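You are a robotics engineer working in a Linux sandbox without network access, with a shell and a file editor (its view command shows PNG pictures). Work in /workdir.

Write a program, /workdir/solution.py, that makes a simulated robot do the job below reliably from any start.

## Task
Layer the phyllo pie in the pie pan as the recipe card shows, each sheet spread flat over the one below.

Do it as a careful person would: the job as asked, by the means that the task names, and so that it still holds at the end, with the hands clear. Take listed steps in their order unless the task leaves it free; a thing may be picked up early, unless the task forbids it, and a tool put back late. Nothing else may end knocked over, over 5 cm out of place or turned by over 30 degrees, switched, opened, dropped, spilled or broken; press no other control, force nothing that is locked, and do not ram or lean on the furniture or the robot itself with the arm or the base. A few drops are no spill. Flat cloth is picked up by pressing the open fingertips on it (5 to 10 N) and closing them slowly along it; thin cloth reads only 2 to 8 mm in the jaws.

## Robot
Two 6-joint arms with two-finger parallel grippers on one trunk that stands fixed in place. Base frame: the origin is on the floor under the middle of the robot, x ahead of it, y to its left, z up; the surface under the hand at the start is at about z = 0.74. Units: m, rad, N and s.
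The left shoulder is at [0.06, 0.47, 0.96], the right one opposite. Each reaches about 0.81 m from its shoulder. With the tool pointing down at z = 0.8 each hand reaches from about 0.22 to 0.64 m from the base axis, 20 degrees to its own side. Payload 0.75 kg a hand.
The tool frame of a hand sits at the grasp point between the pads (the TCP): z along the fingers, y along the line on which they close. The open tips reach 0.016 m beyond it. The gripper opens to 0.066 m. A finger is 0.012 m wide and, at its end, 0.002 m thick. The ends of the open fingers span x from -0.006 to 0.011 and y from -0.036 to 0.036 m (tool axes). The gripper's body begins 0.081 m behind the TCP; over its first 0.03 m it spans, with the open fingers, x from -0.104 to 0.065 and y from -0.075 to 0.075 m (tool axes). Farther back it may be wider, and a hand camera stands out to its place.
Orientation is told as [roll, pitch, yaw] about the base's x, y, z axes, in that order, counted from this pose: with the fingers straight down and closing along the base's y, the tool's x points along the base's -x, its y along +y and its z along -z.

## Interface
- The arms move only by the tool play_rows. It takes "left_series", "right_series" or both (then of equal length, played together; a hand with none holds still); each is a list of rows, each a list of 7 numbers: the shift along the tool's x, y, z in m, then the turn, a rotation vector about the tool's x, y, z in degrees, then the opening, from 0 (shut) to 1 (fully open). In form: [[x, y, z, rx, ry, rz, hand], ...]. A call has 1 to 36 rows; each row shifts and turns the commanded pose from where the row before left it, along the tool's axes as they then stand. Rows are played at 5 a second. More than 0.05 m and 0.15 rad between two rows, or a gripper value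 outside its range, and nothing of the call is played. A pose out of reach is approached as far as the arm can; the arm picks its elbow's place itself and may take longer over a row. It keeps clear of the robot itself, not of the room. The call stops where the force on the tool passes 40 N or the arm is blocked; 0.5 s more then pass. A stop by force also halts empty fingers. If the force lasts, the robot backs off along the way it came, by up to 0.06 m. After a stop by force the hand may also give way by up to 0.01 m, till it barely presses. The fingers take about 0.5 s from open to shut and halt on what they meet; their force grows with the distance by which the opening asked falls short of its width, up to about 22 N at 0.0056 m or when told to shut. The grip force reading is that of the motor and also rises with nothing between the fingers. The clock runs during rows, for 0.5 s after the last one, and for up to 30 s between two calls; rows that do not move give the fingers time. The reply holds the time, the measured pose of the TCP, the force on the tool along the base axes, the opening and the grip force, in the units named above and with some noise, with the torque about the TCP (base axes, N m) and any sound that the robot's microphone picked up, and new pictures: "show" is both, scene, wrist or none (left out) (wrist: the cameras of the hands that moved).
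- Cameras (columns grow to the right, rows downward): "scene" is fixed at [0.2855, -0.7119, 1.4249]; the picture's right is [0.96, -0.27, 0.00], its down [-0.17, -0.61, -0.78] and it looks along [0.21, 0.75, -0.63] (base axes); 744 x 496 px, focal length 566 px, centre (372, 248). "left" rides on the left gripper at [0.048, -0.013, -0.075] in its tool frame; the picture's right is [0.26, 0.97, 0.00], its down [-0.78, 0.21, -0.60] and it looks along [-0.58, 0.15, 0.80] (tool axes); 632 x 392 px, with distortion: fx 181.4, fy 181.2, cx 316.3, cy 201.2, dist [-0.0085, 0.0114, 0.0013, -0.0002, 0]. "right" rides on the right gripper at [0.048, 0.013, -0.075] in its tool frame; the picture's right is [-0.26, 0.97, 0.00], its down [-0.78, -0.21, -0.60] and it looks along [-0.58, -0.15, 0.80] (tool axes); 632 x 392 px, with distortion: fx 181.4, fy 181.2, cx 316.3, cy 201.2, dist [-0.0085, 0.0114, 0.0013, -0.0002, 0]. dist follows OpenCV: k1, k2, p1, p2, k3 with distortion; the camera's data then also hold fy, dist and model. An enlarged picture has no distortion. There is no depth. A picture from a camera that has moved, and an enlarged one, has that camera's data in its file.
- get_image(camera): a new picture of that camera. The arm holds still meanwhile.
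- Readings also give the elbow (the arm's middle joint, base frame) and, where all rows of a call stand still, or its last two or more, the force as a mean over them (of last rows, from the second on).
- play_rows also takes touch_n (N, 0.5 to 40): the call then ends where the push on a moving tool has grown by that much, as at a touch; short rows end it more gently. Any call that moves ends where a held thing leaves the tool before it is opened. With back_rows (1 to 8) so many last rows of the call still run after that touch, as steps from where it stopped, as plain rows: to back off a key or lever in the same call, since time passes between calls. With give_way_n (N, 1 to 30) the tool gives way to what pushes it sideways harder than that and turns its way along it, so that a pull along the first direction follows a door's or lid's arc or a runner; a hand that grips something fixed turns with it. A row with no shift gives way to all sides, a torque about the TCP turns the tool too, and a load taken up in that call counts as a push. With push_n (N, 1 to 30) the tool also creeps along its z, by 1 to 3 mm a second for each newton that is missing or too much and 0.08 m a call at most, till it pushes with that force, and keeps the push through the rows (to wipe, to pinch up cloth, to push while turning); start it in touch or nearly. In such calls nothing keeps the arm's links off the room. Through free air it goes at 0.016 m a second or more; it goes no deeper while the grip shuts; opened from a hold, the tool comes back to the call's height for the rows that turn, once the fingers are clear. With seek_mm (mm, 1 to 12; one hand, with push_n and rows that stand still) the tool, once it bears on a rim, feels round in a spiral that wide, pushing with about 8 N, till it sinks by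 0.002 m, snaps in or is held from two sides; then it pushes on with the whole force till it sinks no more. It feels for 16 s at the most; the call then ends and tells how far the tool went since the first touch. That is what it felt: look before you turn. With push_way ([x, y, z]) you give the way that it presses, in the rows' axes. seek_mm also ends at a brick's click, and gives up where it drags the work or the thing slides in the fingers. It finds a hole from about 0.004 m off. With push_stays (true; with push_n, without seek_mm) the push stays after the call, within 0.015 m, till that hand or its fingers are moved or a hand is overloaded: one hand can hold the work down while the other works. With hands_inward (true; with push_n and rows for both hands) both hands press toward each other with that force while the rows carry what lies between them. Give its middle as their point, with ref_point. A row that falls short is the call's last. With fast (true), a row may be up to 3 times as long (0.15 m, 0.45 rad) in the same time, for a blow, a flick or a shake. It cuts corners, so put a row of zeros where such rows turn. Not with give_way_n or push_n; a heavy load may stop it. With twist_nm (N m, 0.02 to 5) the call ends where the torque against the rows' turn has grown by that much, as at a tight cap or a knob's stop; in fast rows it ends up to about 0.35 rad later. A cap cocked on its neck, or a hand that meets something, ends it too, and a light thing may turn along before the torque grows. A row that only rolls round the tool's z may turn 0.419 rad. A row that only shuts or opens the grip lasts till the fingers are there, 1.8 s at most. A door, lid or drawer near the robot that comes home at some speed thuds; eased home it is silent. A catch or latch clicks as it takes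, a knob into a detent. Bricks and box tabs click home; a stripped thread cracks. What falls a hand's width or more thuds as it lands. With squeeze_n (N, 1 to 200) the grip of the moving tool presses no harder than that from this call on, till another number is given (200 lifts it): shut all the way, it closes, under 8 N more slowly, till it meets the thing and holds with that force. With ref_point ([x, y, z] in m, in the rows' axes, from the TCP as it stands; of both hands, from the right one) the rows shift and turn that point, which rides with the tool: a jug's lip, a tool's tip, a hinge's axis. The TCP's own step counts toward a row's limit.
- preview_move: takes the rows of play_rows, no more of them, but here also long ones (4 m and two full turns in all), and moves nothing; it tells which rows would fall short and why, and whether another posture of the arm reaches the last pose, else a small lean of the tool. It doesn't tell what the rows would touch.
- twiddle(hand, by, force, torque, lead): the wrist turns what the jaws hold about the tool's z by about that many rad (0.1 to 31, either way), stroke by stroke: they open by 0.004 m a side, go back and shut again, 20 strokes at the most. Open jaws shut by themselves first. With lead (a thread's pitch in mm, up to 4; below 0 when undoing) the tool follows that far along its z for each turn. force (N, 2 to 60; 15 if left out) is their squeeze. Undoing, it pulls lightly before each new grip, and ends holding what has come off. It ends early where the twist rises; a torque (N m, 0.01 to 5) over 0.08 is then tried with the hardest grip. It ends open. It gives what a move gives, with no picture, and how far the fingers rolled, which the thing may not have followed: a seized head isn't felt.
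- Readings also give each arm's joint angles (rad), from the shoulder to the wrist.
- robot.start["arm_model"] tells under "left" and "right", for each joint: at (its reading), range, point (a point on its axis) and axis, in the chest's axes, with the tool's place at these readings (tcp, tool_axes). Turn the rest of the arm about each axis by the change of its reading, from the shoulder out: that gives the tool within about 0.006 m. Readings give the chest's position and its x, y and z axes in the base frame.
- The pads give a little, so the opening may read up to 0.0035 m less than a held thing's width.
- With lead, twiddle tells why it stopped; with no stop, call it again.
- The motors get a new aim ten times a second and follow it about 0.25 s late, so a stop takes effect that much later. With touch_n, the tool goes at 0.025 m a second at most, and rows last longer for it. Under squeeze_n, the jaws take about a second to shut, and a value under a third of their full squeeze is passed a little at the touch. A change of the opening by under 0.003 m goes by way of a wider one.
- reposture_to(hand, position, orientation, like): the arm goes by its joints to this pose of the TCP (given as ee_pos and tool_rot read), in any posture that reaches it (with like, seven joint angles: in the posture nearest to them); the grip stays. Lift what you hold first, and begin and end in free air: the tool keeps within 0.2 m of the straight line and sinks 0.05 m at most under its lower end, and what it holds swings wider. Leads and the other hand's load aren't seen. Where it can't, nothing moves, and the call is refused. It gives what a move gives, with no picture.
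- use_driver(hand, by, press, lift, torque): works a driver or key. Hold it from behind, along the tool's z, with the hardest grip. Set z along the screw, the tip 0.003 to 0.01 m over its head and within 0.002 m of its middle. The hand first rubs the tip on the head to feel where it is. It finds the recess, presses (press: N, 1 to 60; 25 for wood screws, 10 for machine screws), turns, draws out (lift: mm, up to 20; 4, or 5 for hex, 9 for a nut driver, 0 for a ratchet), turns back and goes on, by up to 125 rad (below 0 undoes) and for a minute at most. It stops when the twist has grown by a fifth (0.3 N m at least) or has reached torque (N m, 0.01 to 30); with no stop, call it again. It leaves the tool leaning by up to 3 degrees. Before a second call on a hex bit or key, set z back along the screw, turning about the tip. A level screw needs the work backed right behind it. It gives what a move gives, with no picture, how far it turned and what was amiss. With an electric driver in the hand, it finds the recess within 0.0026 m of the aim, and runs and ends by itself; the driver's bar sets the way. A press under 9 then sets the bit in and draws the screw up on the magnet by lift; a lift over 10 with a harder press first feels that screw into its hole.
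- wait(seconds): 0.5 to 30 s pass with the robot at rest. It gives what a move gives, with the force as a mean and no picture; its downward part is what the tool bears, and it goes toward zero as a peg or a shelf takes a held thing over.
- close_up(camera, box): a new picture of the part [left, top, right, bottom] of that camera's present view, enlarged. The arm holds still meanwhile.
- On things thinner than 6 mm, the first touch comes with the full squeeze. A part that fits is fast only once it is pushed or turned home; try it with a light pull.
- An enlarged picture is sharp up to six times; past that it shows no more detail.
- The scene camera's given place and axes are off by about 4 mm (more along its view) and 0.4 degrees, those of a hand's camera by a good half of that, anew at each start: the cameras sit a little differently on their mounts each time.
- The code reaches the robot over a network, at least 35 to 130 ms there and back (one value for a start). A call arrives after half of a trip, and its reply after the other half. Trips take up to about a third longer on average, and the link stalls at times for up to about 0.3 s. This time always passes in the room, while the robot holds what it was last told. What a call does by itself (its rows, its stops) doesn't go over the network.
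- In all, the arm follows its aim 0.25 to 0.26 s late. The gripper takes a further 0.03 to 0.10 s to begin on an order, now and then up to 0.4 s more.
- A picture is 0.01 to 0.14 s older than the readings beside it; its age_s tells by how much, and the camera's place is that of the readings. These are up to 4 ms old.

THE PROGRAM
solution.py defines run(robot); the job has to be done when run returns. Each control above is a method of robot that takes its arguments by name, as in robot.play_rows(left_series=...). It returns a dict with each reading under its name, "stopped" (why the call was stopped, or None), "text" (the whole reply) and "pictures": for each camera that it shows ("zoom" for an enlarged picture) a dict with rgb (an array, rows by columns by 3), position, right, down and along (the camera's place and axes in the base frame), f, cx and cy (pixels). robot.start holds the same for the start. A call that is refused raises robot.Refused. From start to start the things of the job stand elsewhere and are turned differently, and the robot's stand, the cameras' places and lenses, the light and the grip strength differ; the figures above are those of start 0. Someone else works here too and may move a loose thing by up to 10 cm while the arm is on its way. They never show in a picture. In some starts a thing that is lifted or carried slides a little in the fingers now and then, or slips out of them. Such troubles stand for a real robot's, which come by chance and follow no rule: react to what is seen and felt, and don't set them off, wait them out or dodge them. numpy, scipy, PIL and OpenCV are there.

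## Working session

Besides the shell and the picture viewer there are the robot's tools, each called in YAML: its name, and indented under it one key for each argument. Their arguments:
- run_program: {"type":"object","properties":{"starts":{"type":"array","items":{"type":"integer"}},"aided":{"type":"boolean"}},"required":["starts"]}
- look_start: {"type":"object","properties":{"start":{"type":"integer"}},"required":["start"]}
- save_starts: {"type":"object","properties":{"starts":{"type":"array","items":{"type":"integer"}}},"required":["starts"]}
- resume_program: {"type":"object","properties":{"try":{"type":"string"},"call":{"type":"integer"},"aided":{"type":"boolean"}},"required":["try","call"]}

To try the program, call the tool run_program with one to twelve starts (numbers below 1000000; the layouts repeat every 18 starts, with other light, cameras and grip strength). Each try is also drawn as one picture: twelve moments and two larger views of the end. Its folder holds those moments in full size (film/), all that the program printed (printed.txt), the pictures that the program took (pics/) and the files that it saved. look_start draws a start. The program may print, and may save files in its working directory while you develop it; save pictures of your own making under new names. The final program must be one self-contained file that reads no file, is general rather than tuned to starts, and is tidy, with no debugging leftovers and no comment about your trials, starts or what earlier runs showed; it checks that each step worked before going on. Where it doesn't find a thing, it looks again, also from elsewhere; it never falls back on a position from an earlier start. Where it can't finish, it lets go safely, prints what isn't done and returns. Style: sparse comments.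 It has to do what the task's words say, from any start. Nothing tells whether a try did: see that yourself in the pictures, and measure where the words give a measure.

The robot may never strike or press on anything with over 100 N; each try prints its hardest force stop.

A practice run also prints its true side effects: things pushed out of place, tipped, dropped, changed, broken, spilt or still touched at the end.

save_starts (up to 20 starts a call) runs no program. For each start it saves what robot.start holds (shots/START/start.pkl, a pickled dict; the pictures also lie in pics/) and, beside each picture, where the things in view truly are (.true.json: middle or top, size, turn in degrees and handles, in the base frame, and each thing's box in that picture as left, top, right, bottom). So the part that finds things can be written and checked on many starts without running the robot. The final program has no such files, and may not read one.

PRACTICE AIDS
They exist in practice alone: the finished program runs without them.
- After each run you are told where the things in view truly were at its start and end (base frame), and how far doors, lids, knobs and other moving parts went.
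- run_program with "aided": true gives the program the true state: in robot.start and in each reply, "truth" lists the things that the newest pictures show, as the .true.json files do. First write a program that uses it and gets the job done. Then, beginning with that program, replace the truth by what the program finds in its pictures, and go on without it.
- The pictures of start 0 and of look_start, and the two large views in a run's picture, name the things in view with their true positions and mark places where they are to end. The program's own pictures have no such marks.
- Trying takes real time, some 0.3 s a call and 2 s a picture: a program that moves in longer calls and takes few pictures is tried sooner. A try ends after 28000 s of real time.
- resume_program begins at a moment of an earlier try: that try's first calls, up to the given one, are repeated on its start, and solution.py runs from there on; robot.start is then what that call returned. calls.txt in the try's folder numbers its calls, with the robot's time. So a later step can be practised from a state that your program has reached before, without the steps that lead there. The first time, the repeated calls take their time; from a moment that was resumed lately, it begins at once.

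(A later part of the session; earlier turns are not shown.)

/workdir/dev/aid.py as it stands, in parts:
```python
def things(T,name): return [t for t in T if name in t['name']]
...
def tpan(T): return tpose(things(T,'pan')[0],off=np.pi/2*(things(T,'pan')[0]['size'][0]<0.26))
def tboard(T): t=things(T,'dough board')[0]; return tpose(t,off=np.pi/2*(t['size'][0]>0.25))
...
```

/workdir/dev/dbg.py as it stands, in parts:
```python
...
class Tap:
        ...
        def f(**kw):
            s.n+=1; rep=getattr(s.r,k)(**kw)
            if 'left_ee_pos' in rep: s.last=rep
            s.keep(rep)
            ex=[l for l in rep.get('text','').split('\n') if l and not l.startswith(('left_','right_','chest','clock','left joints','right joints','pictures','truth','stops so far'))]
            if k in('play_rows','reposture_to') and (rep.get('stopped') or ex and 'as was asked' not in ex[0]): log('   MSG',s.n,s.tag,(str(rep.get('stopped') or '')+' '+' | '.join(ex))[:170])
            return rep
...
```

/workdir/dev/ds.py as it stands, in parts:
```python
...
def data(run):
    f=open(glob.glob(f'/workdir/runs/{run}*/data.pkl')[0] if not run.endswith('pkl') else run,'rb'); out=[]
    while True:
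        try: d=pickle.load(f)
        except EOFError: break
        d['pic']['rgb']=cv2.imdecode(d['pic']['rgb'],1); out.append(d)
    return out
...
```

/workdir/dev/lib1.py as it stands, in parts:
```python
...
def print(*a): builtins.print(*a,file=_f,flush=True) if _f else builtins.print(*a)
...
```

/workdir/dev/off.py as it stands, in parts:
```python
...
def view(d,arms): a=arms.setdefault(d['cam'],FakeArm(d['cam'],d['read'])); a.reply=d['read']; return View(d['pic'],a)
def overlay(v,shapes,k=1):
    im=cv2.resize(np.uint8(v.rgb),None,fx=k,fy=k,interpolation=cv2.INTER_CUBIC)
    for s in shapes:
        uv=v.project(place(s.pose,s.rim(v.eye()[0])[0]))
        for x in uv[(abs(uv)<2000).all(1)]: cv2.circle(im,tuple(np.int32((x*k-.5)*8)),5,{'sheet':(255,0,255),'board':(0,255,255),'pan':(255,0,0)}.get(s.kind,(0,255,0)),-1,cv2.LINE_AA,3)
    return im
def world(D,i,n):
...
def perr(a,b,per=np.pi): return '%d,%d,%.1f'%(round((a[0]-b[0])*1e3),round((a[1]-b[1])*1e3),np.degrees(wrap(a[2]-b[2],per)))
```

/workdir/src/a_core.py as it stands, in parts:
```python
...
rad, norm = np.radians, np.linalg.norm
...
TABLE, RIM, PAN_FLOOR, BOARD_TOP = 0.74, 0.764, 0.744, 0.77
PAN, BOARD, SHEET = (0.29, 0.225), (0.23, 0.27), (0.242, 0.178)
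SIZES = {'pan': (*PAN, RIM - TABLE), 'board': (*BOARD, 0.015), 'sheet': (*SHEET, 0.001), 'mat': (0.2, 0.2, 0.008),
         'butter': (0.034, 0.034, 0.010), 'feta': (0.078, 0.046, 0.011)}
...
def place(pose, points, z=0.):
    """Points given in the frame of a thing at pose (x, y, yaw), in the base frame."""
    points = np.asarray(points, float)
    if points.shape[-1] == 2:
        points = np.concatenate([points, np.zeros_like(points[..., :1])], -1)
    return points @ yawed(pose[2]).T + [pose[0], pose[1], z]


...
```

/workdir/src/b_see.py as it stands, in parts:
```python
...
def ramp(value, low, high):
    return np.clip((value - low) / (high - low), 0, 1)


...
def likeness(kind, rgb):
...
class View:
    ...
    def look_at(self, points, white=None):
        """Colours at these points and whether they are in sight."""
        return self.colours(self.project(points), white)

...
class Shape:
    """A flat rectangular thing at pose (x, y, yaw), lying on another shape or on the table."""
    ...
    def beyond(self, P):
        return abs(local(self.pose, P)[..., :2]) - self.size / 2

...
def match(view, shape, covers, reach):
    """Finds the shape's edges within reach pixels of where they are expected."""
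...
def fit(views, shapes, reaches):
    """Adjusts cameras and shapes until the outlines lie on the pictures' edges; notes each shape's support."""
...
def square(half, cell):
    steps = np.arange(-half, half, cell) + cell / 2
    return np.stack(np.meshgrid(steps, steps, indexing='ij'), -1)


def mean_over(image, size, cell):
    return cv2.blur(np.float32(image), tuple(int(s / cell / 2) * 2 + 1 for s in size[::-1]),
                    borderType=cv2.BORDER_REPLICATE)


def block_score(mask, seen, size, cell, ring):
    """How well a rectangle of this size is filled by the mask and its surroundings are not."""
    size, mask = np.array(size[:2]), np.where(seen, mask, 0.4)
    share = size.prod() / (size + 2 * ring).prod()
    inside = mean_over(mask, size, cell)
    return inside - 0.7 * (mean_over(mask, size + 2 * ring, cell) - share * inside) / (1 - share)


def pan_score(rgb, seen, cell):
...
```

```bash
cd /workdir && cat src/b_see.py && cat src/c_plan.py
```

```text
# ---------------------------------------------------------------- seeing

# The fingers' silhouettes in the left camera, in focal lengths from the picture's centre.
SHUT_FINGERS = [[(-1.2, 1.2), (-.68, .35), (-.6, 0), (-.47, -.16), (-.3, -.13), (.03, -.23), (.52, .05), (.8, .08),
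                 (.93, .38), (1.2, 1.2)]]
OPEN_FINGERS = [[(-1.8, -.38), (-1.1, -.27), (-.31, -.3), (-.3, -.22), (-.95, 1.2), (-1.8, 1.2)],
                [(.29, -.04), (.33, -.14), (1., .2), (1.4, .25), (1.8, .5), (1.8, 1.2), (.5, 1.2)]]


def sample(image, uv):
    uv = np.float32(uv - 0.5)
    flat = uv.reshape(-1, uv.shape[-2], 2)
    return cv2.remap(image, flat, None, cv2.INTER_LINEAR).reshape(uv.shape[:-1] + image.shape[2:])


def ramp(value, low, high):
    return np.clip((value - low) / (high - low), 0, 1)


def hues(rgb):
    """Brightness, redness and yellowness of colours given relative to the table's."""
    r, g, b = np.moveaxis(rgb + 0.04, -1, 0)
    return g - 0.04, np.log(r / g), np.log(g / b)


def likeness(kind, rgb):
    light, red, yellow = hues(rgb)
    if kind == 'sheet':
        return ramp(light, 1.1, 1.3) * ramp(yellow, 0.03, 0.08) * ramp(yellow, 0.45, 0.35)
    if kind == 'board':
        return ramp(red, 0.12, 0.24) * ramp(yellow, 0.6, 0.45)
    if kind == 'mat':
        return ramp(red + yellow, -0.2, -0.45)
    if kind == 'butter':
        return ramp(yellow, 0.35, 0.55) * ramp(red, 0.35, 0.25) * ramp(light, 0.3, 0.5)
    return ramp(light, 1.1, 1.45) * ramp(yellow, 0.13, 0.07)


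class View:
    """A picture, with a correction (turn about the TCP, then shift) of its camera's given place."""

    def __init__(self, picture, arm):
        self.picture, self.arm = picture, arm
        self.rgb = cv2.GaussianBlur(np.asarray(picture['rgb'], np.float32), (0, 0), 0.6)
        self.position = np.array(picture['position'], float)
        self.axes = np.array([picture[k] for k in ('right', 'down', 'along')], float)
        self.focal = np.array([picture['f'], picture.get('fy', picture['f'])])
        self.centre = np.array([picture['cx'], picture['cy']])
        self.pivot, self.tool = arm.reading()
        self.guess = np.r_[self.tool @ turn_of(arm.twist), 0, 0, 0]
        self.fix, self.doubt = self.guess + np.r_[0, 0, 0, arm.shift], np.repeat([0.04, 0.004], 3)
        free = np.ones(self.rgb.shape[:2], np.uint8)
        for finger in (SHUT_FINGERS if arm.width < 0.01 else OPEN_FINGERS):
            cv2.fillPoly(free, [np.int32(np.array(finger) * (SIDE[arm.side], 1) * self.focal + self.centre)], 0)
        self.free = cv2.erode(free, np.ones((7, 7)), borderValue=0).astype(np.float32)
        if arm.white is None:
            rgb, seen = self.look_at(place((0.48, 0, 0), square(0.45, 0.01)[27:63], TABLE), 1.)
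            arm.white = np.median(rgb[seen], 0)

    def eye(self, fix=None):
        fix = self.fix if fix is None else fix
        T = turn(fix[:3])
        return self.pivot + fix[3:] + T @ (self.position - self.pivot), self.axes @ T.T

    def project(self, points, fix=None):
        position, axes = self.eye(fix)
        d = (points - position) @ axes.T
        xy = d[..., :2] / np.maximum(d[..., 2:], 0.3 * norm(d, axis=-1, keepdims=True))
        k1, k2, p1, p2, k3 = self.picture.get('dist', (0,) * 5)
        x, y, r = xy[..., 0], xy[..., 1], dot(xy, xy)
        s = 1 + r * (k1 + r * (k2 + r * k3))
        bent = np.stack([x * s + 2 * p1 * x * y + p2 * (r + 2 * x * x),
                         y * s + p1 * (r + 2 * y * y) + 2 * p2 * x * y], -1)
        return bent * self.focal + self.centre

    def colours(self, uv, white=None):
        return sample(self.rgb, uv) / (self.arm.white if white is None else white), sample(self.free, uv) > 0.99

    def look_at(self, points, white=None):
        """Colours at these points and whether they are in sight."""
        return self.colours(self.project(points), white)

    def correct_arm(self):
        self.arm.twist, self.arm.shift = turn(self.tool.T @ self.fix[:3]), self.fix[3:].copy()


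class Shape:
    """A flat rectangular thing at pose (x, y, yaw), lying on another shape or on the table."""

    def __init__(self, kind, pose, on=None):
        self.kind, self.on, self.pose = kind, on, np.array(pose, float)
        self.size, self.thickness = np.array(SIZES[kind][:2]), SIZES[kind][2]
        self.trust(0.05, 0.3)

    def trust(self, distance, angle):
        self.guess, self.doubt = self.pose.copy(), np.array([distance, distance, angle])
        return self

    def outline(self, spacing=0.005):
        points, normals = [], []
        margin = {'pan': 0.025, 'board': 0.012, 'mat': 0.012}.get(self.kind, 0.004)
        for axis in (0, 1):
            half = self.size[1 - axis] / 2 - margin
            along = np.linspace(-half, half, max(int(2 * half / spacing), 10))
            for normal in (np.eye(2)[axis], -np.eye(2)[axis]):
                points.append(normal * self.size / 2 + np.outer(along, np.eye(2)[1 - axis]))
                normals.append(np.tile(normal, (len(along), 1)))
        return np.vstack(points), np.vstack(normals)

    def underside(self, P):
        """Heights of the thing's underside at these points."""
        flat = np.zeros(P.shape[:-1])
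        if self.on is None:
            return flat + (BOARD_TOP - self.thickness if self.kind == 'board' else TABLE)
        if self.on.kind == 'pan':
            return flat + PAN_FLOOR + 0.002
        top, beyond = self.on.underside(P) + self.on.thickness, self.on.beyond
        if self.kind == 'sheet':
            return np.maximum(top - 13 * beyond(P).max(-1).clip(0) ** 2, TABLE)
        middle = beyond(place(self.pose, (0, 0)))
        corners = beyond(place(self.pose, self.size / 2 * [(1, 1), (1, -1), (-1, 1), (-1, -1)]))
        if middle.max() < 0:
            return top
        if corners.min(0).max() > -0.002:
            return flat + TABLE
        edge = middle.argmax()
        return top - self.on.thickness * beyond(P)[..., edge] / corners[:, edge].max()

    def beyond(self, P):
        return abs(local(self.pose, P)[..., :2]) - self.size / 2

    def rim(self, eye):
        """Points of the outline as seen from eye, in the thing's own frame, and their outward normals."""
        points, normals = self.outline()
        P = place(self.pose, points)
        side_shows = dot(place((0, 0, self.pose[2]), normals), eye - P) > 0
        return np.c_[points, self.underside(P) + self.thickness * ~(side_shows & (self.kind in SOLID_COLOURED))], normals


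SOLID_COLOURED = ('board', 'mat', 'butter')


def edge_strength(kind, rgb):
    """How much each place along outward colour profiles looks like that thing's edge."""
    light, red, yellow = hues(rgb)
    light = light / (light.mean(-1, keepdims=True) + 0.1)
    if kind == 'pan':
        return -6 * gaussian_filter1d(light, 2., order=2)
    tint = {'board': red, 'mat': -(red + yellow) / 2, 'butter': yellow / 2}.get(kind, light)
    return -5 * gaussian_filter1d(tint, 2., order=1)


def match(view, shape, covers, reach):
    """Finds the shape's edges within reach pixels of where they are expected."""
    eye = view.eye()[0]
    points, normals = shape.rim(eye)
    P, normals = place(shape.pose, points), place((0, 0, shape.pose[2]), normals)
    uv = view.project(P)
    along = view.project(P + 1e-3 * np.cross(UP, normals)) - uv
    across = unit(along[:, ::-1] * (1, -1) + 1e-9)
    across *= np.sign(dot(across, view.project(P + 1e-3 * normals) - uv))[:, None]
    offsets = np.arange(-reach - 2, reach + 2.1, 0.5)
    rgb, seen = view.colours(uv[:, None] + offsets[:, None] * across[:, None])
    seen = minimum_filter1d(seen, 7)
    shown = seen[:, len(offsets) // 2] & (norm(along, axis=1) > 0.1)
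    for cover in covers:
        through = P + (eye - P) * ((cover.underside(P) - P[:, 2]) / (eye[2] - P[:, 2]))[:, None]
        shown &= cover.beyond(through).max(-1) > 0.003
        if shape.kind == cover.kind:
            shown |= seen[:, len(offsets) // 2] & False
    strength = edge_strength(shape.kind, rgb) * seen
    best = 4 + (strength * np.exp(-0.5 * (offsets / (1.5 * reach)) ** 2))[:, 4:-4].argmax(1)
    low, peak, high = (strength[np.arange(len(best)), best + i] for i in (-1, 0, 1))
    found = shown & (peak > 0.05) & (peak >= np.maximum(low, high))
    offset = offsets[best] + 0.25 * (high - low) / np.maximum(2 * peak - low - high, 1e-6)
    return points[found], across[found], (dot(uv, across) + offset)[found], shown.sum()


def fit(views, shapes, reaches):
    """Adjusts cameras and shapes until the outlines lie on the pictures' edges; notes each shape's support."""
    parts = views + shapes
    guess, doubt = (np.concatenate([getattr(part, k) for part in parts]) for k in ('guess', 'doubt'))
    x = (np.concatenate([v.fix for v in views] + [s.pose for s in shapes]) - guess) / doubt

    def unpack(x):
        fixes, poses = np.split(guess + x * doubt, [6 * len(views)])
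        return fixes.reshape(-1, 6), poses.reshape(-1, 3)

    def misses(x):
        fixes, poses = unpack(x)
        return [dot(views[i].project(place(poses[j], points), fixes[i]), across) - target
                for i, j, points, across, target, _ in matches]

    for reach in reaches:
        matches = [(i, j, *match(view, shape, [s for s in shapes if s is not shape and s.on is not None
                                               and s.on in (shape, shape.on)], reach))
                   for i, view in enumerate(views) for j, shape in enumerate(shapes)]
        for scale in np.maximum(0.7, reach * np.array([0.5, 0.25, 0.12])):
            weight = 0.3 / np.sqrt(1 + (np.concatenate(misses(x)) / scale) ** 2)
            x = least_squares(lambda y: np.r_[weight * np.concatenate(misses(y)), y], x, max_nfev=2).x
        for view, fix in zip(views, unpack(x)[0]):
            view.fix = fix
        for shape, pose in zip(shapes, unpack(x)[1]):
            shape.pose = pose
    hits, shown = np.zeros((2, len(views), len(shapes)))
    for (i, j, *_, count), miss in zip(matches, misses(x)):
        hits[i, j], shown[i, j] = (abs(miss) < 1.5).sum(), count
    for part, support in zip(parts, np.r_[hits.sum(1) / (shown.sum(1) + 5), hits.sum(0) / (shown.sum(0) + 5)]):
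        part.support = support


def square(half, cell):
    steps = np.arange(-half, half, cell) + cell / 2
    return np.stack(np.meshgrid(steps, steps, indexing='ij'), -1)


def mean_over(image, size, cell):
    return cv2.blur(np.float32(image), tuple(int(s / cell / 2) * 2 + 1 for s in size[::-1]),
                    borderType=cv2.BORDER_REPLICATE)


def block_score(mask, seen, size, cell, ring):
    """How well a rectangle of this size is filled by the mask and its surroundings are not."""
    size, mask = np.array(size[:2]), np.where(seen, mask, 0.4)
    share = size.prod() / (size + 2 * ring).prod()
    inside = mean_over(mask, size, cell)
    return inside - 0.7 * (mean_over(mask, size + 2 * ring, cell) - share * inside) / (1 - share)


def pan_score(rgb, seen, cell):
    light, total = np.log(hues(rgb)[0] + 0.05), 0
    for axis in (0, 1):
        sides = [np.roll(light, s * k, axis) for s in (1, -1) for k in (2, 3)]
        ridge = light - np.maximum(np.minimum(*sides[:2]), np.minimum(*sides[2:]))
        ridge = ramp(ridge, 0.02, 0.12) * (abs(hues(rgb)[2]) < 0.1)
        ridge = np.where(minimum_filter1d(seen, 7, axis), maximum_filter1d(ridge, 3, axis), 0.35)
        line = mean_over(ridge, np.roll((cell, PAN[1 - axis] - 0.05), axis), cell)
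        total = total + sum(np.sqrt(np.roll(line, s * round(PAN[axis] / 2 / cell), axis).clip(0)) for s in (1, -1))
    return (total / 4) ** 2


def search(view, kind, z, centre, half, cell, yaws, count=1):
    """The best (score, pose) for a thing of this kind around centre."""
    found, size = [], SIZES[kind]
    for yaw in rad(yaws):
        P = place((*centre[:2], yaw), square(half, cell), z)
        rgb, seen = view.look_at(P)
        if kind == 'pan':
            score = pan_score(rgb, seen, cell)
        elif kind == 'board':
            wood = likeness(kind, rgb) * seen
            score = block_score(np.maximum(wood, likeness('sheet', rgb)), seen, size, cell, 0.03)
            score *= ramp(mean_over(wood, size[:2], cell), -0.02, 0.03)
        else:
            score = block_score(likeness(kind, rgb), seen, size, cell, size[1] / 6)
        score[(P[..., 0] < 0.22) | (P[..., 0] > 0.76)] = 0
        peaks = np.argwhere((score == maximum_filter(score, 9)) & (score > 0.15))
        found += [(float(score[i, j]), np.r_[P[i, j, :2], yaw]) for i, j in peaks]
    best = []
    for score, pose in sorted(found, key=lambda f: -f[0]):
        if len(best) < count and all(norm(pose[:2] - other[:2]) > 0.9 * size[1] for _, other in best):
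            best.append((score, pose))
    return best


# ---------------------------------------------------------------- planning

CORNER = np.array([-SHEET[0] / 2, SHEET[1] / 2])
SCOOP_AT, GRIP_AT = CORNER + (0.014, -0.010), CORNER + (0.021, -0.016)
SCOOP_Z, GRIP_Z, ENTRY = 0.752, 0.782, 0.03
DRAG_HEIGHT, DROP_HEIGHT, DRAG_REACH, TAIL, LAST_PULL = 0.13, 0.026, 0.75, 0.05, 0.015
Plan = namedtuple('Plan', 'cost side flip tips axes')


def overlap(p, R, width, pan, board, outside, inside):
    """How deep the hand would stand in the room's things, given the heights in and around the pan."""
    P = p[..., None, :] + hand_points(width) @ np.swapaxes(R, -1, -2)
    floor = np.where(within(pan, PAN, P, 0.006), max(outside, RIM + 0.006), outside)
    floor[within(pan, PAN, P, -0.02)] = inside
    floor[within(board, BOARD, P, 0.002)] = BOARD_TOP + 0.004
    floor[P[..., 0] < STAND_FRONT + 0.02] = STAND_TOP + 0.02
    card = np.minimum(TABLE + (local(pan, P)[..., 0] - 0.15) / 0.3, 1.03)
    floor = np.where(abs(local(pan, P)[..., 1]) < 0.2, np.maximum(floor, card), floor)
    return (floor - P[..., 2]).max(-1).clip(0, 0.03) / 0.002


def span(length, height, friction=0.45):
    """Ground covered by a strip that is lifted at one end and just begins to slide."""
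    lying = np.linspace(length - 1e-3, 1e-3, 80)
    a, free = friction * lying, length - lying
    return np.interp(height, np.hypot(free, a) - a, lying + a * np.arcsinh(free / a))


def drag_path(side, sheet, pan, level):
    """Steers the sheet's tail into the pan like a trailer's axle.

    Gives (fingertip, trailing direction, slope) along the way and how far the tail would end from its place."""
    diagonal = -CORNER - GRIP_AT
    length, askew = norm(diagonal), np.arctan2(diagonal[1], diagonal[0])
    e0, e1 = pointing(sheet[2] + askew), pointing(pan[2] + askew)
    a, end = place(sheet, -CORNER) - TAIL * e0, place(pan, -CORNER)
    b, t = end - (TAIL - LAST_PULL) * e1, np.linspace(0, 1, 300)[:, None]
    axle = (a + (b - a) * (3 * t * t - 2 * t ** 3)
            - norm(b - a) * (0.3 * t * (1 - t) ** 2 * e0 + 0.6 * t * t * (t - 1) * e1))
    height = 0.05 + (DRAG_HEIGHT - 0.05) * np.clip(t / 0.25, 0, 1)
    ground = BOARD_TOP + (level - BOARD_TOP) * np.clip((t - 0.3) / 0.5, 0, 1)
    tow = span(length, height) - TAIL
    out = axle + tow * unit(np.gradient(axle, axis=0)) - SHOULDER[side] * (1, 1, 0)
    tips = SHOULDER[side] * (1, 1, 0) + out * np.minimum(1, DRAG_REACH / norm(out, axis=1, keepdims=True))
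    tail, trail = a, []
    for tip, bar in zip(tips, tow):
        trail.append(unit(tail - tip))
        tail = tip + trail[-1] * min(bar[0], norm(tail - tip))
    tips = tips + (ground + height) * UP
    way = np.r_[0, np.cumsum(norm(np.diff(tips, axis=0), axis=1))]
    picks = np.searchsorted(way, np.linspace(0, way[-1], int(way[-1] / 0.035) + 2)).clip(0, len(t) - 1)
    path = [(tips[i], trail[i], height[i, 0]) for i in picks]
    for s in np.arange(1, 6) / 5:
        h = DRAG_HEIGHT + (DROP_HEIGHT - DRAG_HEIGHT) * s
        path.append((end - (span(length, h) - LAST_PULL * (1 - s)) * e1 + (level + h) * UP, e1, h))
    path = [(tip, e, rad(np.interp(h, (DROP_HEIGHT, DRAG_HEIGHT), (33, 55)))) for tip, e, h in path]
    return [(place(sheet, GRIP_AT, GRIP_Z), e0, rad(35))] + path, norm(tail - b)


def at_tip(tip, R, width=0., flip=1):
    """The TCP that puts the lower fingertip at tip."""
    return tip - TIP * R[..., 2] - flip * R[..., 1] * width / 2


def cheapest(costs, links):
    total, back = costs[0], []
    for cost, link in zip(costs[1:], links):
        ways = total[:, None] + link
        back.append(ways.argmin(0))
        total = ways.min(0) + cost
    picks = [total.argmin()]
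    for b in back[::-1]:
        picks.append(b[picks[-1]])
    return total.min(), picks[::-1]


def plan_sheet(side, flip, sheet, board, pan, level):
    """Chooses the hand's orientation all along the way; flip says which finger goes under the sheet."""
    stages, miss = drag_path(side, sheet, pan, level)
    skew, pitch = (g.ravel() for g in np.meshgrid(np.arange(-130, 101, 10), (25, 30, 35, 40, 45, 51, 58, 65, 73)))
    z, scoop = pointing(sheet[2] + rad(skew), rad(pitch)), place(sheet, SCOOP_AT, SCOOP_Z)
    axes = [frame(z, -flip * UP)]
    under = at_tip(scoop, axes[0], JAW, flip)
    trouble = [3 * strain(side, p, axes[0]) + overlap(p, axes[0], JAW, pan, board, TABLE + 0.005, level + 0.004)
               for p in (under, under - ENTRY * pointing(sheet[2] + rad(skew)))]
    costs = [10 * np.maximum(*trouble) + ((pitch - 40) / 15) ** 2 + ((skew + 25) / 30) ** 2
             + 1e3 * ((skew > -10) | (skew < -70))]
    wrists, twists = [joints(side, under, axes[0])[0][:, 3:]], []
    weights = np.r_[5, np.full(len(stages) - 3, 12 / len(stages)), 2, 4]
    for i, (tip, e, slope) in enumerate(stages):
        normal, down = np.sin(slope) * e + np.cos(slope) * UP, np.cos(slope) * e - np.sin(slope) * UP
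        width = 0.04 if i == 0 else 0.02 * (i == len(stages) - 1)
        R = frame(z, -flip * normal)
        p = at_tip(tip, R, width, flip)
        costs.append(10 * (strain(side, p, R) + overlap(p, R, width, pan, board, RIM + 0.004, level + 0.004))
                     + weights[i] * (np.arcsin(np.clip(z @ normal, -1, 1)) / 0.5) ** 2)
        twists.append(np.arctan2(z @ np.cross(normal, down), z @ down))
        wrists.append(joints(side, p, R)[0][:, 3:])
        axes.append(R)
    links = [2 * ((a[:, None] - b) ** 2).sum(-1) + 20 * (1 - z @ z.T) for a, b in zip(wrists, wrists[1:])]
    slack = [0.2] + [0.7] * (len(stages) - 1)
    cost, picks = min((total + (held / 0.7) ** 2, picks) for held in rad(np.arange(-20, 71, 15)) for total, picks in [
        cheapest(costs[:1] + [c + w * (wrap(t - held) / s) ** 2 for c, w, t, s in zip(costs[1:], weights, twists, slack)],
                 links)])
    return Plan(cost + (miss / 0.004) ** 2, side, flip, [scoop] + [s[0] for s in stages],
                [R[k] for R, k in zip(axes, picks)])


def best_plan(*layout):
    return min((plan_sheet(side, flip, *layout) for side in SIDE for flip in (1, -1)), key=lambda plan: plan.cost)
```

```bash
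cd /workdir && cat dev/aid.py dev/dbg.py dev/m1.py dev/off.py dev/ds.py dev/lg.sh dev/truth.py
```

```text
def things(T,name): return [t for t in T if name in t['name']]
def tpose(t,period=np.pi,off=0.): return np.array([*t['centre'][:2],wrap(rad(t['yaw'])+off,period)])
def tpan(T): return tpose(things(T,'pan')[0],off=np.pi/2*(things(T,'pan')[0]['size'][0]<0.26))
def tboard(T): t=things(T,'dough board')[0]; return tpose(t,off=np.pi/2*(t['size'][0]>0.25))
def tsheet(t):
    k=np.array(t['own_corners']); d=k[3]-k[0]+k[2]-k[1]; y=np.arctan2(d[1],d[0])
    return np.r_[(k[0]-place((0,0,y),CORNER))[:2],y]
def pinfo(p,y=0.):
    a=lambda R:'%d,%d'%(round(np.degrees(np.arctan2(R[1,2],R[0,2])-y)),round(-np.degrees(np.arcsin(R[2,2]))))
    st=[strain(p.side,at_tip(t,R,JAW*(i==0),p.flip),R) for i,(t,R) in enumerate(zip(p.tips,p.axes))]
    return '%s%+d c%3.0f s%s g%s e%s h%.0f'%(p.side[0],p.flip,min(999,p.cost),a(p.axes[0]),a(p.axes[1]),a(p.axes[-1]),max(st))
def angles(P,stages):
    out=[]; held=None
    for R,(tip,e,slope) in zip(P.axes[1:],stages):
        n=-P.flip*R[:,1]; l=np.cross(UP,e); d=unit(np.cross(l,n)); tw=np.degrees(np.arctan2(R[:,2]@np.cross(n,d),R[:,2]@d)); held=tw if held is None else held
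        out.append((np.degrees(np.arctan2(e[1],e[0])),np.degrees(np.arctan2(n@e,n[2])),np.degrees(np.arcsin(n@l)),tw-held))
    return held,np.round(out).astype(int).T
def wings(t):
    A,B,C,D=np.array(t['own_corners']); e=unit((C-A)*[1,1,0]); l=np.cross(UP,e)
    return '%d/%d'%(-(B-C)@l*1e3,(B[2]-0.744)*1e3),'%d/%d'%((D-C)@l*1e3,(D[2]-0.744)*1e3)


import builtins, pickle
np.set_printoptions(precision=4, suppress=True, linewidth=170)
_log=open('log.txt','w')
def log(*a): builtins.print(*a,file=_log,flush=True)
class Tap:
    def __init__(s,r):
        s.r=r; s.start=r.start; s.Refused=r.Refused; s.tag='start'; s.n=0; s.T=[]; s.f=open('data.pkl','wb'); s.keep(r.start); s.last=r.start
    def keep(s,rep):
        if rep.get('pictures'):
            s.T=rep.get('truth',[])
            for k,c in rep['pictures'].items():
                pickle.dump(dict(tag=s.tag,cam=k,n=s.n,pic={**c,'rgb':cv2.imencode('.png',c['rgb'])[1]},truth=s.T,read={a:b for a,b in s.last.items() if a not in('pictures','truth','text')} if s.n else {a:b for a,b in rep.items() if a not in('pictures','truth','text')}),s.f); s.f.flush()
    def __getattr__(s,k):
        def f(**kw):
            s.n+=1; rep=getattr(s.r,k)(**kw)
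            if 'left_ee_pos' in rep: s.last=rep
            s.keep(rep)
            ex=[l for l in rep.get('text','').split('\n') if l and not l.startswith(('left_','right_','chest','clock','left joints','right joints','pictures','truth','stops so far'))]
            if k in('play_rows','reposture_to') and (rep.get('stopped') or ex and 'as was asked' not in ex[0]): log('   MSG',s.n,s.tag,(str(rep.get('stopped') or '')+' '+' | '.join(ex))[:170])
            return rep
        return f
def showk(t,pan):
    K=local(pan,np.array(t['own_corners']))-0.744*UP; d=K[3]-K[0]+K[2]-K[1]
    e=min(norm(K[i]-K[j])*1e3-n for i,j,n in ((0,1,178),(2,3,178),(0,3,242),(1,2,242),(0,2,300),(1,3,300)))
    return 'open %.2f short %d mid %d,%d yaw %d z %s'%(t['lies_open'],e,*(K.mean(0)[:2]*1e3).round(),round(np.degrees(np.arctan2(d[1],d[0]))),(K[:,2]*1e3).round().astype(int))
def survey_pose(side): return np.array([0.3,0.24*SIDE[side],1.17]),facing(-SIDE[side]*rad(10),rad(68))
def run(robot):
    robot=Tap(robot); arms={s:Arm(robot,s) for s in SIDE}
    def look(tag,*cams):
        robot.tag=tag; T={}
        for c in cams:
            for t in robot.get_image(camera=c)['truth']: T[t['name'],tuple(np.round(t['centre'],2))]=t
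        return list(T.values())
    def home(side):
        A=arms[side]; A.jump(*survey_pose(side)); A.grip(0,1)
    for s in sorted(SIDE,key=lambda s:-arms[s].pose()[0][2]): home(s)
    T=look('survey0','left','right','scene'); log('pan',tpan(T))
    for i in range(3):
        pan,board=tpan(T),tboard(T); S=[t for t in things(T,'sheet') if not within(pan,PAN,np.array(t['centre']))]
        if len(S)!=3-i: log('SHEETS ON BOARD',len(S)); return
        t=max(S,key=lambda t:local(board,np.array(t['centre']))[1]); sheet=tsheet(t); known=[np.array(x['own_corners']) for x in things(T,'sheet') if x is not t]
        P=best_plan(sheet,board,pan,0.744+0.005*i); A=arms[P.side]; f=P.flip; R=P.axes[0]; log(i,pinfo(P,sheet[2]))
        p0=at_tip(P.tips[0],R,JAW,f); back=p0-ENTRY*unit(R[:,2]*[1,1,0])
        A.jump(back+0.11*UP,R); A.move([(back+0.09*UP,R,1),(back+0.07*UP,R)],step=0.02); look('high%d'%i,P.side)
        A.move([(back+0.03*UP,R)],step=0.02,learn=0.7); look('hover%d'%i,P.side)
        A.move([(back,R)],step=0.015,learn=0.7); look('low%d'%i,P.side)
        g=P.tips[1]; R1=P.axes[1]
        A.move([(p0,R)],step=0.008); look('under%d'%i,P.side)
        A.move([(at_tip(g-0.004*UP,R,JAW,f),R),(at_tip(g,R1,0.04,f),R1,0.6)]+[(at_tip(g+0.003*UP,R1,w*JAW,f),R1,w) for w in(0.45,0.3,0.15,0)],step=0.008,squeeze_n=200); A.grip(0,2)
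        w=A.width; path=[(at_tip(t,R),R) for t,R in zip(P.tips[2:],P.axes[2:])]; other='left' if P.side=='right' else 'right'
        A.move(path[:1],step=0.012,swing=0.07); look('lifted%d'%i,P.side,'right' if P.side=='left' else 'left')
        A.move(path[1:-5],step=0.012,swing=0.07); look('in%d'%i,other); A.move(path[-5:],step=0.012,swing=0.07)
        tip,R=P.tips[-1],P.axes[-1]; away=-unit(R[:,2]*[1,1,0]); w1=A.width
        A.move([(at_tip(tip,R,0.01,f),R,0.15),(at_tip(tip,R,0.02,f),R,0.3),(at_tip(tip+0.045*away+0.004*UP,R,0.02,f),R),(at_tip(tip+0.055*away+0.12*UP,R,0.02,f),R)],step=0.012)
        home(P.side); T=look('laid%d'%i,'left','right','scene')
        t=max(things(T,'sheet'),key=lambda t:min([norm(np.array(t['own_corners'])-k) for k in known]+[9])); log('  w',w,w1,showk(t,tpan(T)),'t',round(robot.last['clock']))
        if i==2: break
        kind=('butter','feta')[i]; B=arms['left']
        for s in (1,-1):
            pan=tpan(T); t=max([t for t in things(T,kind) if not within(pan,PAN,np.array(t['centre']))],key=lambda t:t['centre'][2])
            c=np.array(t['centre']); goal=place(pan,(0.05*s,0),0.75+0.011*i)
            _,azp,tp=min((90-pi+0.3*abs(d)+100*strain('left',goal-0.011*R[:,2],R),az,pi) for d in range(0,91,15) for pi in range(45,91,5) for az in [pan[2]-np.pi/2+rad(d)] for R in [facing(az,rad(pi))])
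            yaw=rad(t['yaw'])+np.pi/2; out=np.arctan2(c[1]-0.47,c[0]-0.06); az=out+wrap(yaw-out,np.pi if i else np.pi/2)
            tl=min((abs(pi-max(tp,60))+100*strain('left',c,facing(az,rad(pi))),pi) for pi in range(50,91,5))[1]
            R,Rp=facing(az,rad(tl)),facing(azp,rad(tp)); at=lambda p,R:p-0.012*R[:,2]
            B.jump(at(c+0.11*UP,R),R); B.move([(at(c+0.085*UP,R),R,1),(at(c+0.07*UP,R),R)],step=0.015); look(kind+'high','left')
            B.move([(at(c+0.028*UP,R),R)],step=0.015,learn=0.7); T2=look(kind+'hover','left')
            t2=min(things(T2,kind) or [t],key=lambda x:norm(np.array(x['centre'])-c))
            if norm(np.array(t2['centre'])-c)>0.003: log('MOVED',t2['centre'],c)
            ok=B.move([(at(c+0.001*UP,R),R)],step=0.006,learn=0.5); F=B.reply['left_ft_force']; ez=(B.pose()[0]-at(c+0.001*UP,R))[2]
            B.grip(0,8,squeeze_n=3); look(kind+'grip','left'); w0=B.width
            B.move([(at(c+0.09*UP,R),R)],step=0.015); w1=B.width
            B.move([(at(goal+0.09*UP,Rp),Rp),(at(goal+0.03*UP,Rp),Rp)],learn=0.7); look(kind+'over','left')
            B.move([(at(goal+0.004*UP,Rp),Rp)],step=0.006)
            B.grip(min(1,(SIZES[kind][1]+0.012)/JAW),3); B.move([(at(goal+0.1*UP,Rp),Rp)],step=0.015)
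            home('left'); T=look(kind+'put','left','right'); x=min(things(T,kind),key=lambda x:norm(np.array(x['centre'])-goal))
            log('  ',kind,t['tilt'],'pitch',tl,tp,'ez %.0f Fz %.0f'%(ez*1e3,F[2]),'w',w0,w1,((np.array(x['centre'])-goal)*1e3).round(),x['tilt'])
import sys,time,re
sys.path.insert(0,'/workdir/dev')
for _f in('src/a_core.py','src/b_see.py','src/c_plan.py','dev/aid.py'): exec(open('/workdir/'+_f).read())
from ds import data,sheet as mont,lab
from truth import layout
np.set_printoptions(precision=1,suppress=True,linewidth=200)
class FakeArm(Arm):
    def __init__(s,side,read): s.side=side; s.reply=read; s.shift,s.twist,s.white=np.zeros(3),np.eye(3),None
def view(d,arms): a=arms.setdefault(d['cam'],FakeArm(d['cam'],d['read'])); a.reply=d['read']; return View(d['pic'],a)
def overlay(v,shapes,k=1):
    im=cv2.resize(np.uint8(v.rgb),None,fx=k,fy=k,interpolation=cv2.INTER_CUBIC)
    for s in shapes:
        uv=v.project(place(s.pose,s.rim(v.eye()[0])[0]))
        for x in uv[(abs(uv)<2000).all(1)]: cv2.circle(im,tuple(np.int32((x*k-.5)*8)),5,{'sheet':(255,0,255),'board':(0,255,255),'pan':(255,0,0)}.get(s.kind,(0,255,0)),-1,cv2.LINE_AA,3)
    return im
def world(D,i,n):
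    T={}
    for j,d in sorted(enumerate(D),key=lambda x:-abs(x[0]-i)):
        for name in {t['name'] for t in d['truth']}:
            new=[t for t in d['truth'] if t['name']==name]
            if len(new)>=len(T.get(name,[])): T[name]=new
    for t in layout(n%18):
        if t['name'] not in T: T[t['name']]=[t]
    return sum(T.values(),[])
def perr(a,b,per=np.pi): return '%d,%d,%.1f'%(round((a[0]-b[0])*1e3),round((a[1]-b[1])*1e3),np.degrees(wrap(a[2]-b[2],per)))
import pickle,cv2,numpy as np,glob
def data(run):
    f=open(glob.glob(f'/workdir/runs/{run}*/data.pkl')[0] if not run.endswith('pkl') else run,'rb'); out=[]
    while True:
        try: d=pickle.load(f)
        except EOFError: break
        d['pic']['rgb']=cv2.imdecode(d['pic']['rgb'],1); out.append(d)
    return out
def sheet(ims,cols,W=460,out='/tmp/m.png'):
    ims=[cv2.resize(i,(W,int(W*i.shape[0]/i.shape[1])),interpolation=cv2.INTER_AREA) for i in ims]; H=max(i.shape[0] for i in ims)
    ims=[np.pad(i,((0,H-i.shape[0]),(0,0),(0,0))) for i in ims]+[np.zeros((H,W,3),np.uint8)]*(-len(ims)%cols)
    cv2.imwrite(out,np.vstack([np.hstack(ims[i:i+cols]) for i in range(0,len(ims),cols)])[...,::-1])
def lab(im,t): im=im.copy(); cv2.putText(im,t,(4,im.shape[0]-8),0,0.7,(0,255,0),2); return im
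if __name__=='__main__':
    import sys,re
    ims=[lab(d['pic']['rgb'],'%s %s %s'%(r[-2:],d['tag'],d['cam'][0])) for r in sys.argv[3:] for d in data(r) if re.search(sys.argv[2],d['tag']+' '+d['cam'])]
    print(len(ims)); sheet(ims,int(sys.argv[1]),1840//int(sys.argv[1]))
#!/bin/bash
for d in $(ls -d /workdir/runs/$1_start* | sort -t t -k4 -V); do echo "== $(basename $d)"; grep -v "${2:-^zzz}" $d/log.txt | cut -c1-${3:-150}; done
import json,numpy as np
def layout(s):
    T={}
    for c in ['scene','left','right']:
        for t in json.load(open(f'/workdir/shots/{s}/pics/000_{c}.true.json'))['things']:
            T[(t['name'],tuple(t['centre']))]=t
    return list(T.values())
```

```bash
cd /workdir && python dev/ds.py 3 'survey0 (left|right)|laid[02] (left|right)' 020_start28 020_start23 && cat dev/t11.py && bash dev/lg.sh 020 MSG
```

```text
10
import sys,time
sys.path.insert(0,'/workdir/dev')
for f in('src/a_core.py','src/c_plan.py','dev/aid.py'): exec(open('/workdir/'+f).read())
from truth import layout
for n in map(int,sys.argv[1:]):
    T=layout(n); S=sorted(things(T,'sheet'),key=lambda t:-t['centre'][1])
    for i in (1,2):
      for side in SIDE:
        print(n,i,side[0],[[int(1e3*drag_path(side,tsheet(S[i]),tpan(T),0.75,m0,m1)[1]) for m1 in (0.4,0.6,0.9,1.2)] for m0 in(0.1,0.3,0.8)])
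== 020_start18
pan [ 0.462  -0.002   0.0175]
0 r+1 c 35 s-10,73 g0,51 e20,40 h0
  w 0.0002 0.0002 open 1.00 short 0 mid 11,-269 yaw -19 z [26 28 21 22] t 44
   butter 0 pitch 70 70 ez 2 Fz 11 w 0.0335 0.0331 [ 0. -2. -1.] 0
   butter 12 pitch 90 90 ez 1 Fz 6 w 0.034 0.0336 [-0. -2. -1.] 0
SHEETS ON BOARD 3
== 020_start23
pan [ 0.472 -0.052  0.   ]
0 r-1 c 26 s-60,65 g-30,65 e-20,40 h0
  w 0.0015 0.0014 open 1.00 short -14 mid 3,0 yaw 6 z [30  6  0  0] t 49
   butter 0 pitch 60 55 ez -1 Fz 3 w 0.0328 0.0328 [ 3.  9. -1.] 0
   butter 0 pitch 75 75 ez 1 Fz 14 w 0.063 0.0367 [122.   6.  -1.] 0
1 r-1 c 25 s-60,65 g-30,65 e-20,35 h0
  w 0.0015 0.0015 open 0.83 short -143 mid 27,1 yaw -16 z [10  2 12  2] t 152
   feta 0 pitch 60 55 ez 1 Fz 2 w 0.0411 0.0411 [ 8.  5. -1.] 2
   feta 0 pitch 75 75 ez 1 Fz 22 w 0.0408 0.0407 [ 3.  9. -7.] 5
2 r-1 c 23 s-60,65 g-20,65 e-20,35 h0
  w 0.0 0.0 open 1.00 short -6 mid -85,-313 yaw 4 z [ 5 11 26 26] t 254
== 020_start28
pan [ 0.534   0.085  -0.1222]
0 l-1 c 11 s-10,40 g-10,35 e10,40 h0
  w 0.0017 0.0017 open 1.00 short 0 mid 1,-4 yaw 0 z [1 0 0 0] t 42
   butter 0 pitch 70 70 ez -1 Fz 4 w 0.0331 0.0331 [-1. -7. -1.] 0
   butter 0 pitch 90 90 ez -1 Fz 9 w 0.0331 0.0328 [ 2. -1. -1.] 0
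== 020_start31
pan [ 0.45    0.163  -0.0698]
```

View /tmp/m.png

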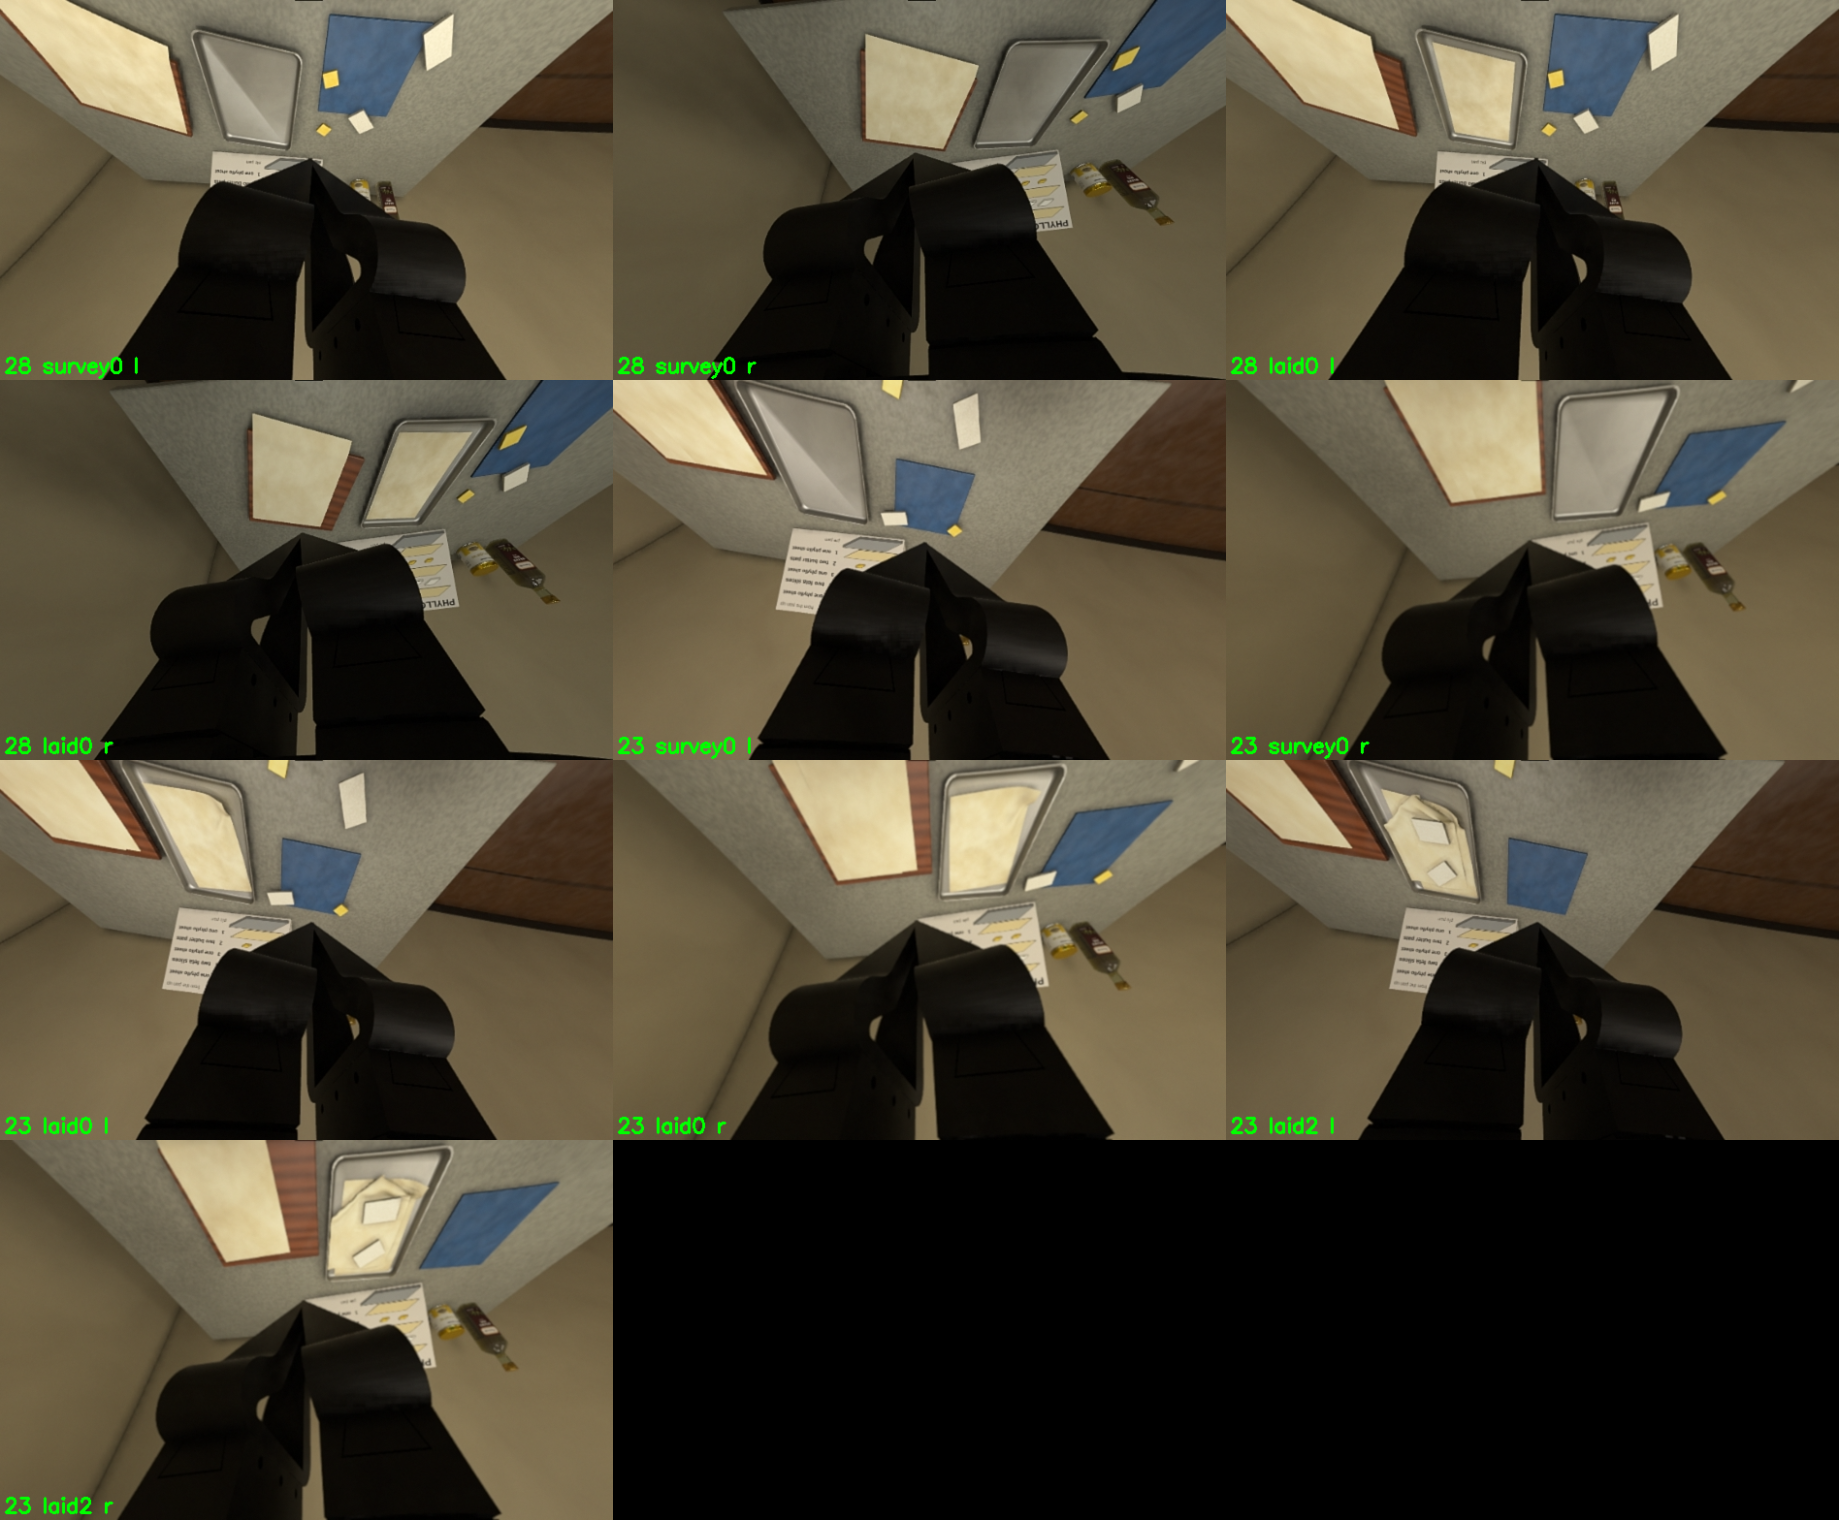

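```bash
cd /workdir && python - <<'E'
import re
s=open('src/b_see.py').read()
s=s.replace("""        if shape.kind == cover.kind:
            shown |= seen[:, len(offsets) // 2] & False
""","")
i=s.index("def search(")
s=s[:i]+'''def score_map(view, kind, P, cell):
    rgb, seen = view.look_at(P)
    if kind == 'pan':
        return pan_score(rgb, seen, cell)
    if kind != 'board':
        return block_score(likeness(kind, rgb), seen, SIZES[kind], cell, SIZES[kind][1] / 6)
    wood = likeness(kind, rgb) * seen
    return (block_score(np.maximum(wood, likeness('sheet', rgb)), seen, BOARD, cell, 0.03)
            * ramp(mean_over(wood, BOARD, cell), -0.02, 0.03))


def search(views, kind, z, centre, half, cell, yaws, avoid=()):
    """Places where a thing of this kind seems to lie, as (score, pose), best first."""
    found, width = [], SIZES[kind][1]
    for yaw in rad(yaws):
        P = place((*centre[:2], yaw), square(half, cell), z)
        score = np.mean([score_map(view, kind, P, cell) for view in views], 0)
        score[(P[..., 0] < 0.22) | (P[..., 0] > 0.76)] = 0
        for shape in avoid:
            score[shape.beyond(P).max(-1) < 0.3 * width] = 0
        peaks = np.argwhere((score == maximum_filter(score, 9)) & (score > 0.15))
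        found += [(float(score[i, j]), np.r_[P[i, j, :2], yaw]) for i, j in peaks]
    best = []
    for score, pose in sorted(found, key=lambda f: -f[0]):
        if all(norm(pose[:2] - other[:2]) > 0.9 * width for _, other in best):
            best.append((score, pose))
    return best
'''
open('src/b_see.py','w').write(s)
E
cat > dev/s1.py <<'E'
exec(open('/workdir/dev/off.py').read())
ims=[]
for run in sys.argv[1:]:
    n=int(run.split('start')[1]); D=data(run); arms={}
    for tag in dict.fromkeys(d['tag'] for d in D):
      if not re.match('survey|laid',tag): continue
      ds={d['cam']:d for d in D if d['tag']==tag}
      if 'left' not in ds or 'right' not in ds: continue
      T=world(D,[i for i,d in enumerate(D) if d is ds['left']][0],n)
      t0=time.time(); arms={}
      V=[view(ds[c],arms) for c in('left','right')]; L,R=V
      sb,pb=search([R],'board',BOARD_TOP,(0.48,-0.2),0.42,0.006,range(-30,31,6))[0]
      sm,pm=search([L],'mat',TABLE+0.008,(0.48,0.3),0.36,0.006,range(-45,45,6))[0]
      board,mat=Shape('board',pb),Shape('mat',pm)
      fit(V,[board,mat],(25,14,8,4))
      c=search(V,'pan',RIM,(0.48,0.05),0.36,0.003,range(-16,17,2),[board,mat])
      pan=Shape('pan',c[0][1]); fit(V,[board,mat,pan],(6,4,3))
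      tm=things(T,'mat')+things(T,'cutting')
      print(n,tag,'b',perr(board.pose,tboard(T)),'p',perr(c[0][1],tpan(T)),perr(pan.pose,tpan(T)),'sc',['%.2f'%x[0] for x in c[:2]],'sup',['%.2f'%x.support for x in V+[board,mat,pan]],np.degrees(L.fix[:3]),np.degrees(R.fix[:3]),'%.1fs'%(time.time()-t0))
      ims+=[overlay(v,[board,mat,pan]) for v in V]
mont(ims[:12],3,620)
E
python dev/s1.py 020_start18 020_start23 020_start28 020_start31
```

```text
18 survey0 b 10,2,1.0 p -16,0,-1.0 -17,3,0.3 sc ['0.42', '0.31'] sup ['0.79', '0.81', '0.68', '0.84', '0.88'] [ 2.5 -1.1 -1.8] [ 0.6 -1.   3.4] 0.8s
18 laid0 b 10,0,1.0 p -16,0,-1.0 -15,2,0.1 sc ['0.41', '0.32'] sup ['0.74', '0.76', '0.55', '0.86', '0.88'] [ 2.3 -1.3 -1.9] [ 0.6 -1.   3.3] 0.8s
23 survey0 b 0,0,-1.4 p -9,-1,-2.0 -14,-1,-2.5 sc ['0.39', '0.30'] sup ['0.82', '0.86', '0.96', '0.75', '0.82'] [-1.9  2.4  1.3] [-0.4  0.1 -0.8] 0.8s
23 laid0 b 6,-1,-1.0 p 21,-2,-2.0 19,-1,-2.1 sc ['0.49', '0.36'] sup ['0.81', '0.74', '0.93', '0.69', '0.72'] [-2.   2.3  1.7] [-0.6 -0.5 -0.5] 0.8s
23 laid1 b 4,-2,-1.5 p -251,-33,16.0 -254,-30,14.5 sc ['0.30', '0.30'] sup ['0.79', '0.77', '0.93', '0.81', '0.23'] [-2.   2.1  1.4] [-0.5 -0.3 -0.7] 0.8s
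23 laid2 b 4,-1,-1.4 p -220,8,-4.0 -216,14,-5.9 sc ['0.32', '0.31'] sup ['0.80', '0.78', '0.92', '0.85', '0.30'] [-2.   2.1  1.4] [-0.5 -0.4 -0.7] 0.7s
28 survey0 b 1,3,1.1 p 3,6,1.0 -5,4,1.5 sc ['0.37', '0.36'] sup ['0.84', '0.80', '0.72', '0.76', '0.96'] [ 1.6 -1.9  0.6] [ 0.8  1.  -0.3] 0.8s
28 laid0 b 4,1,1.0 p 3,6,1.0 -4,4,1.6 sc ['0.42', '0.37'] sup ['0.86', '0.76', '0.75', '0.75', '0.91'] [ 1.5 -2.2  0.6] [ 0.7  0.7 -0.3] 0.8s
31 survey0 b 5,0,0.7 p -28,-1,2.0 -23,1,1.1 sc ['0.49', '0.33'] sup ['0.79', '0.76', '0.68', '0.72', '0.94'] [2.1 0.3 1.5] [ 1.1  3.2 -1.4] 0.8s
```

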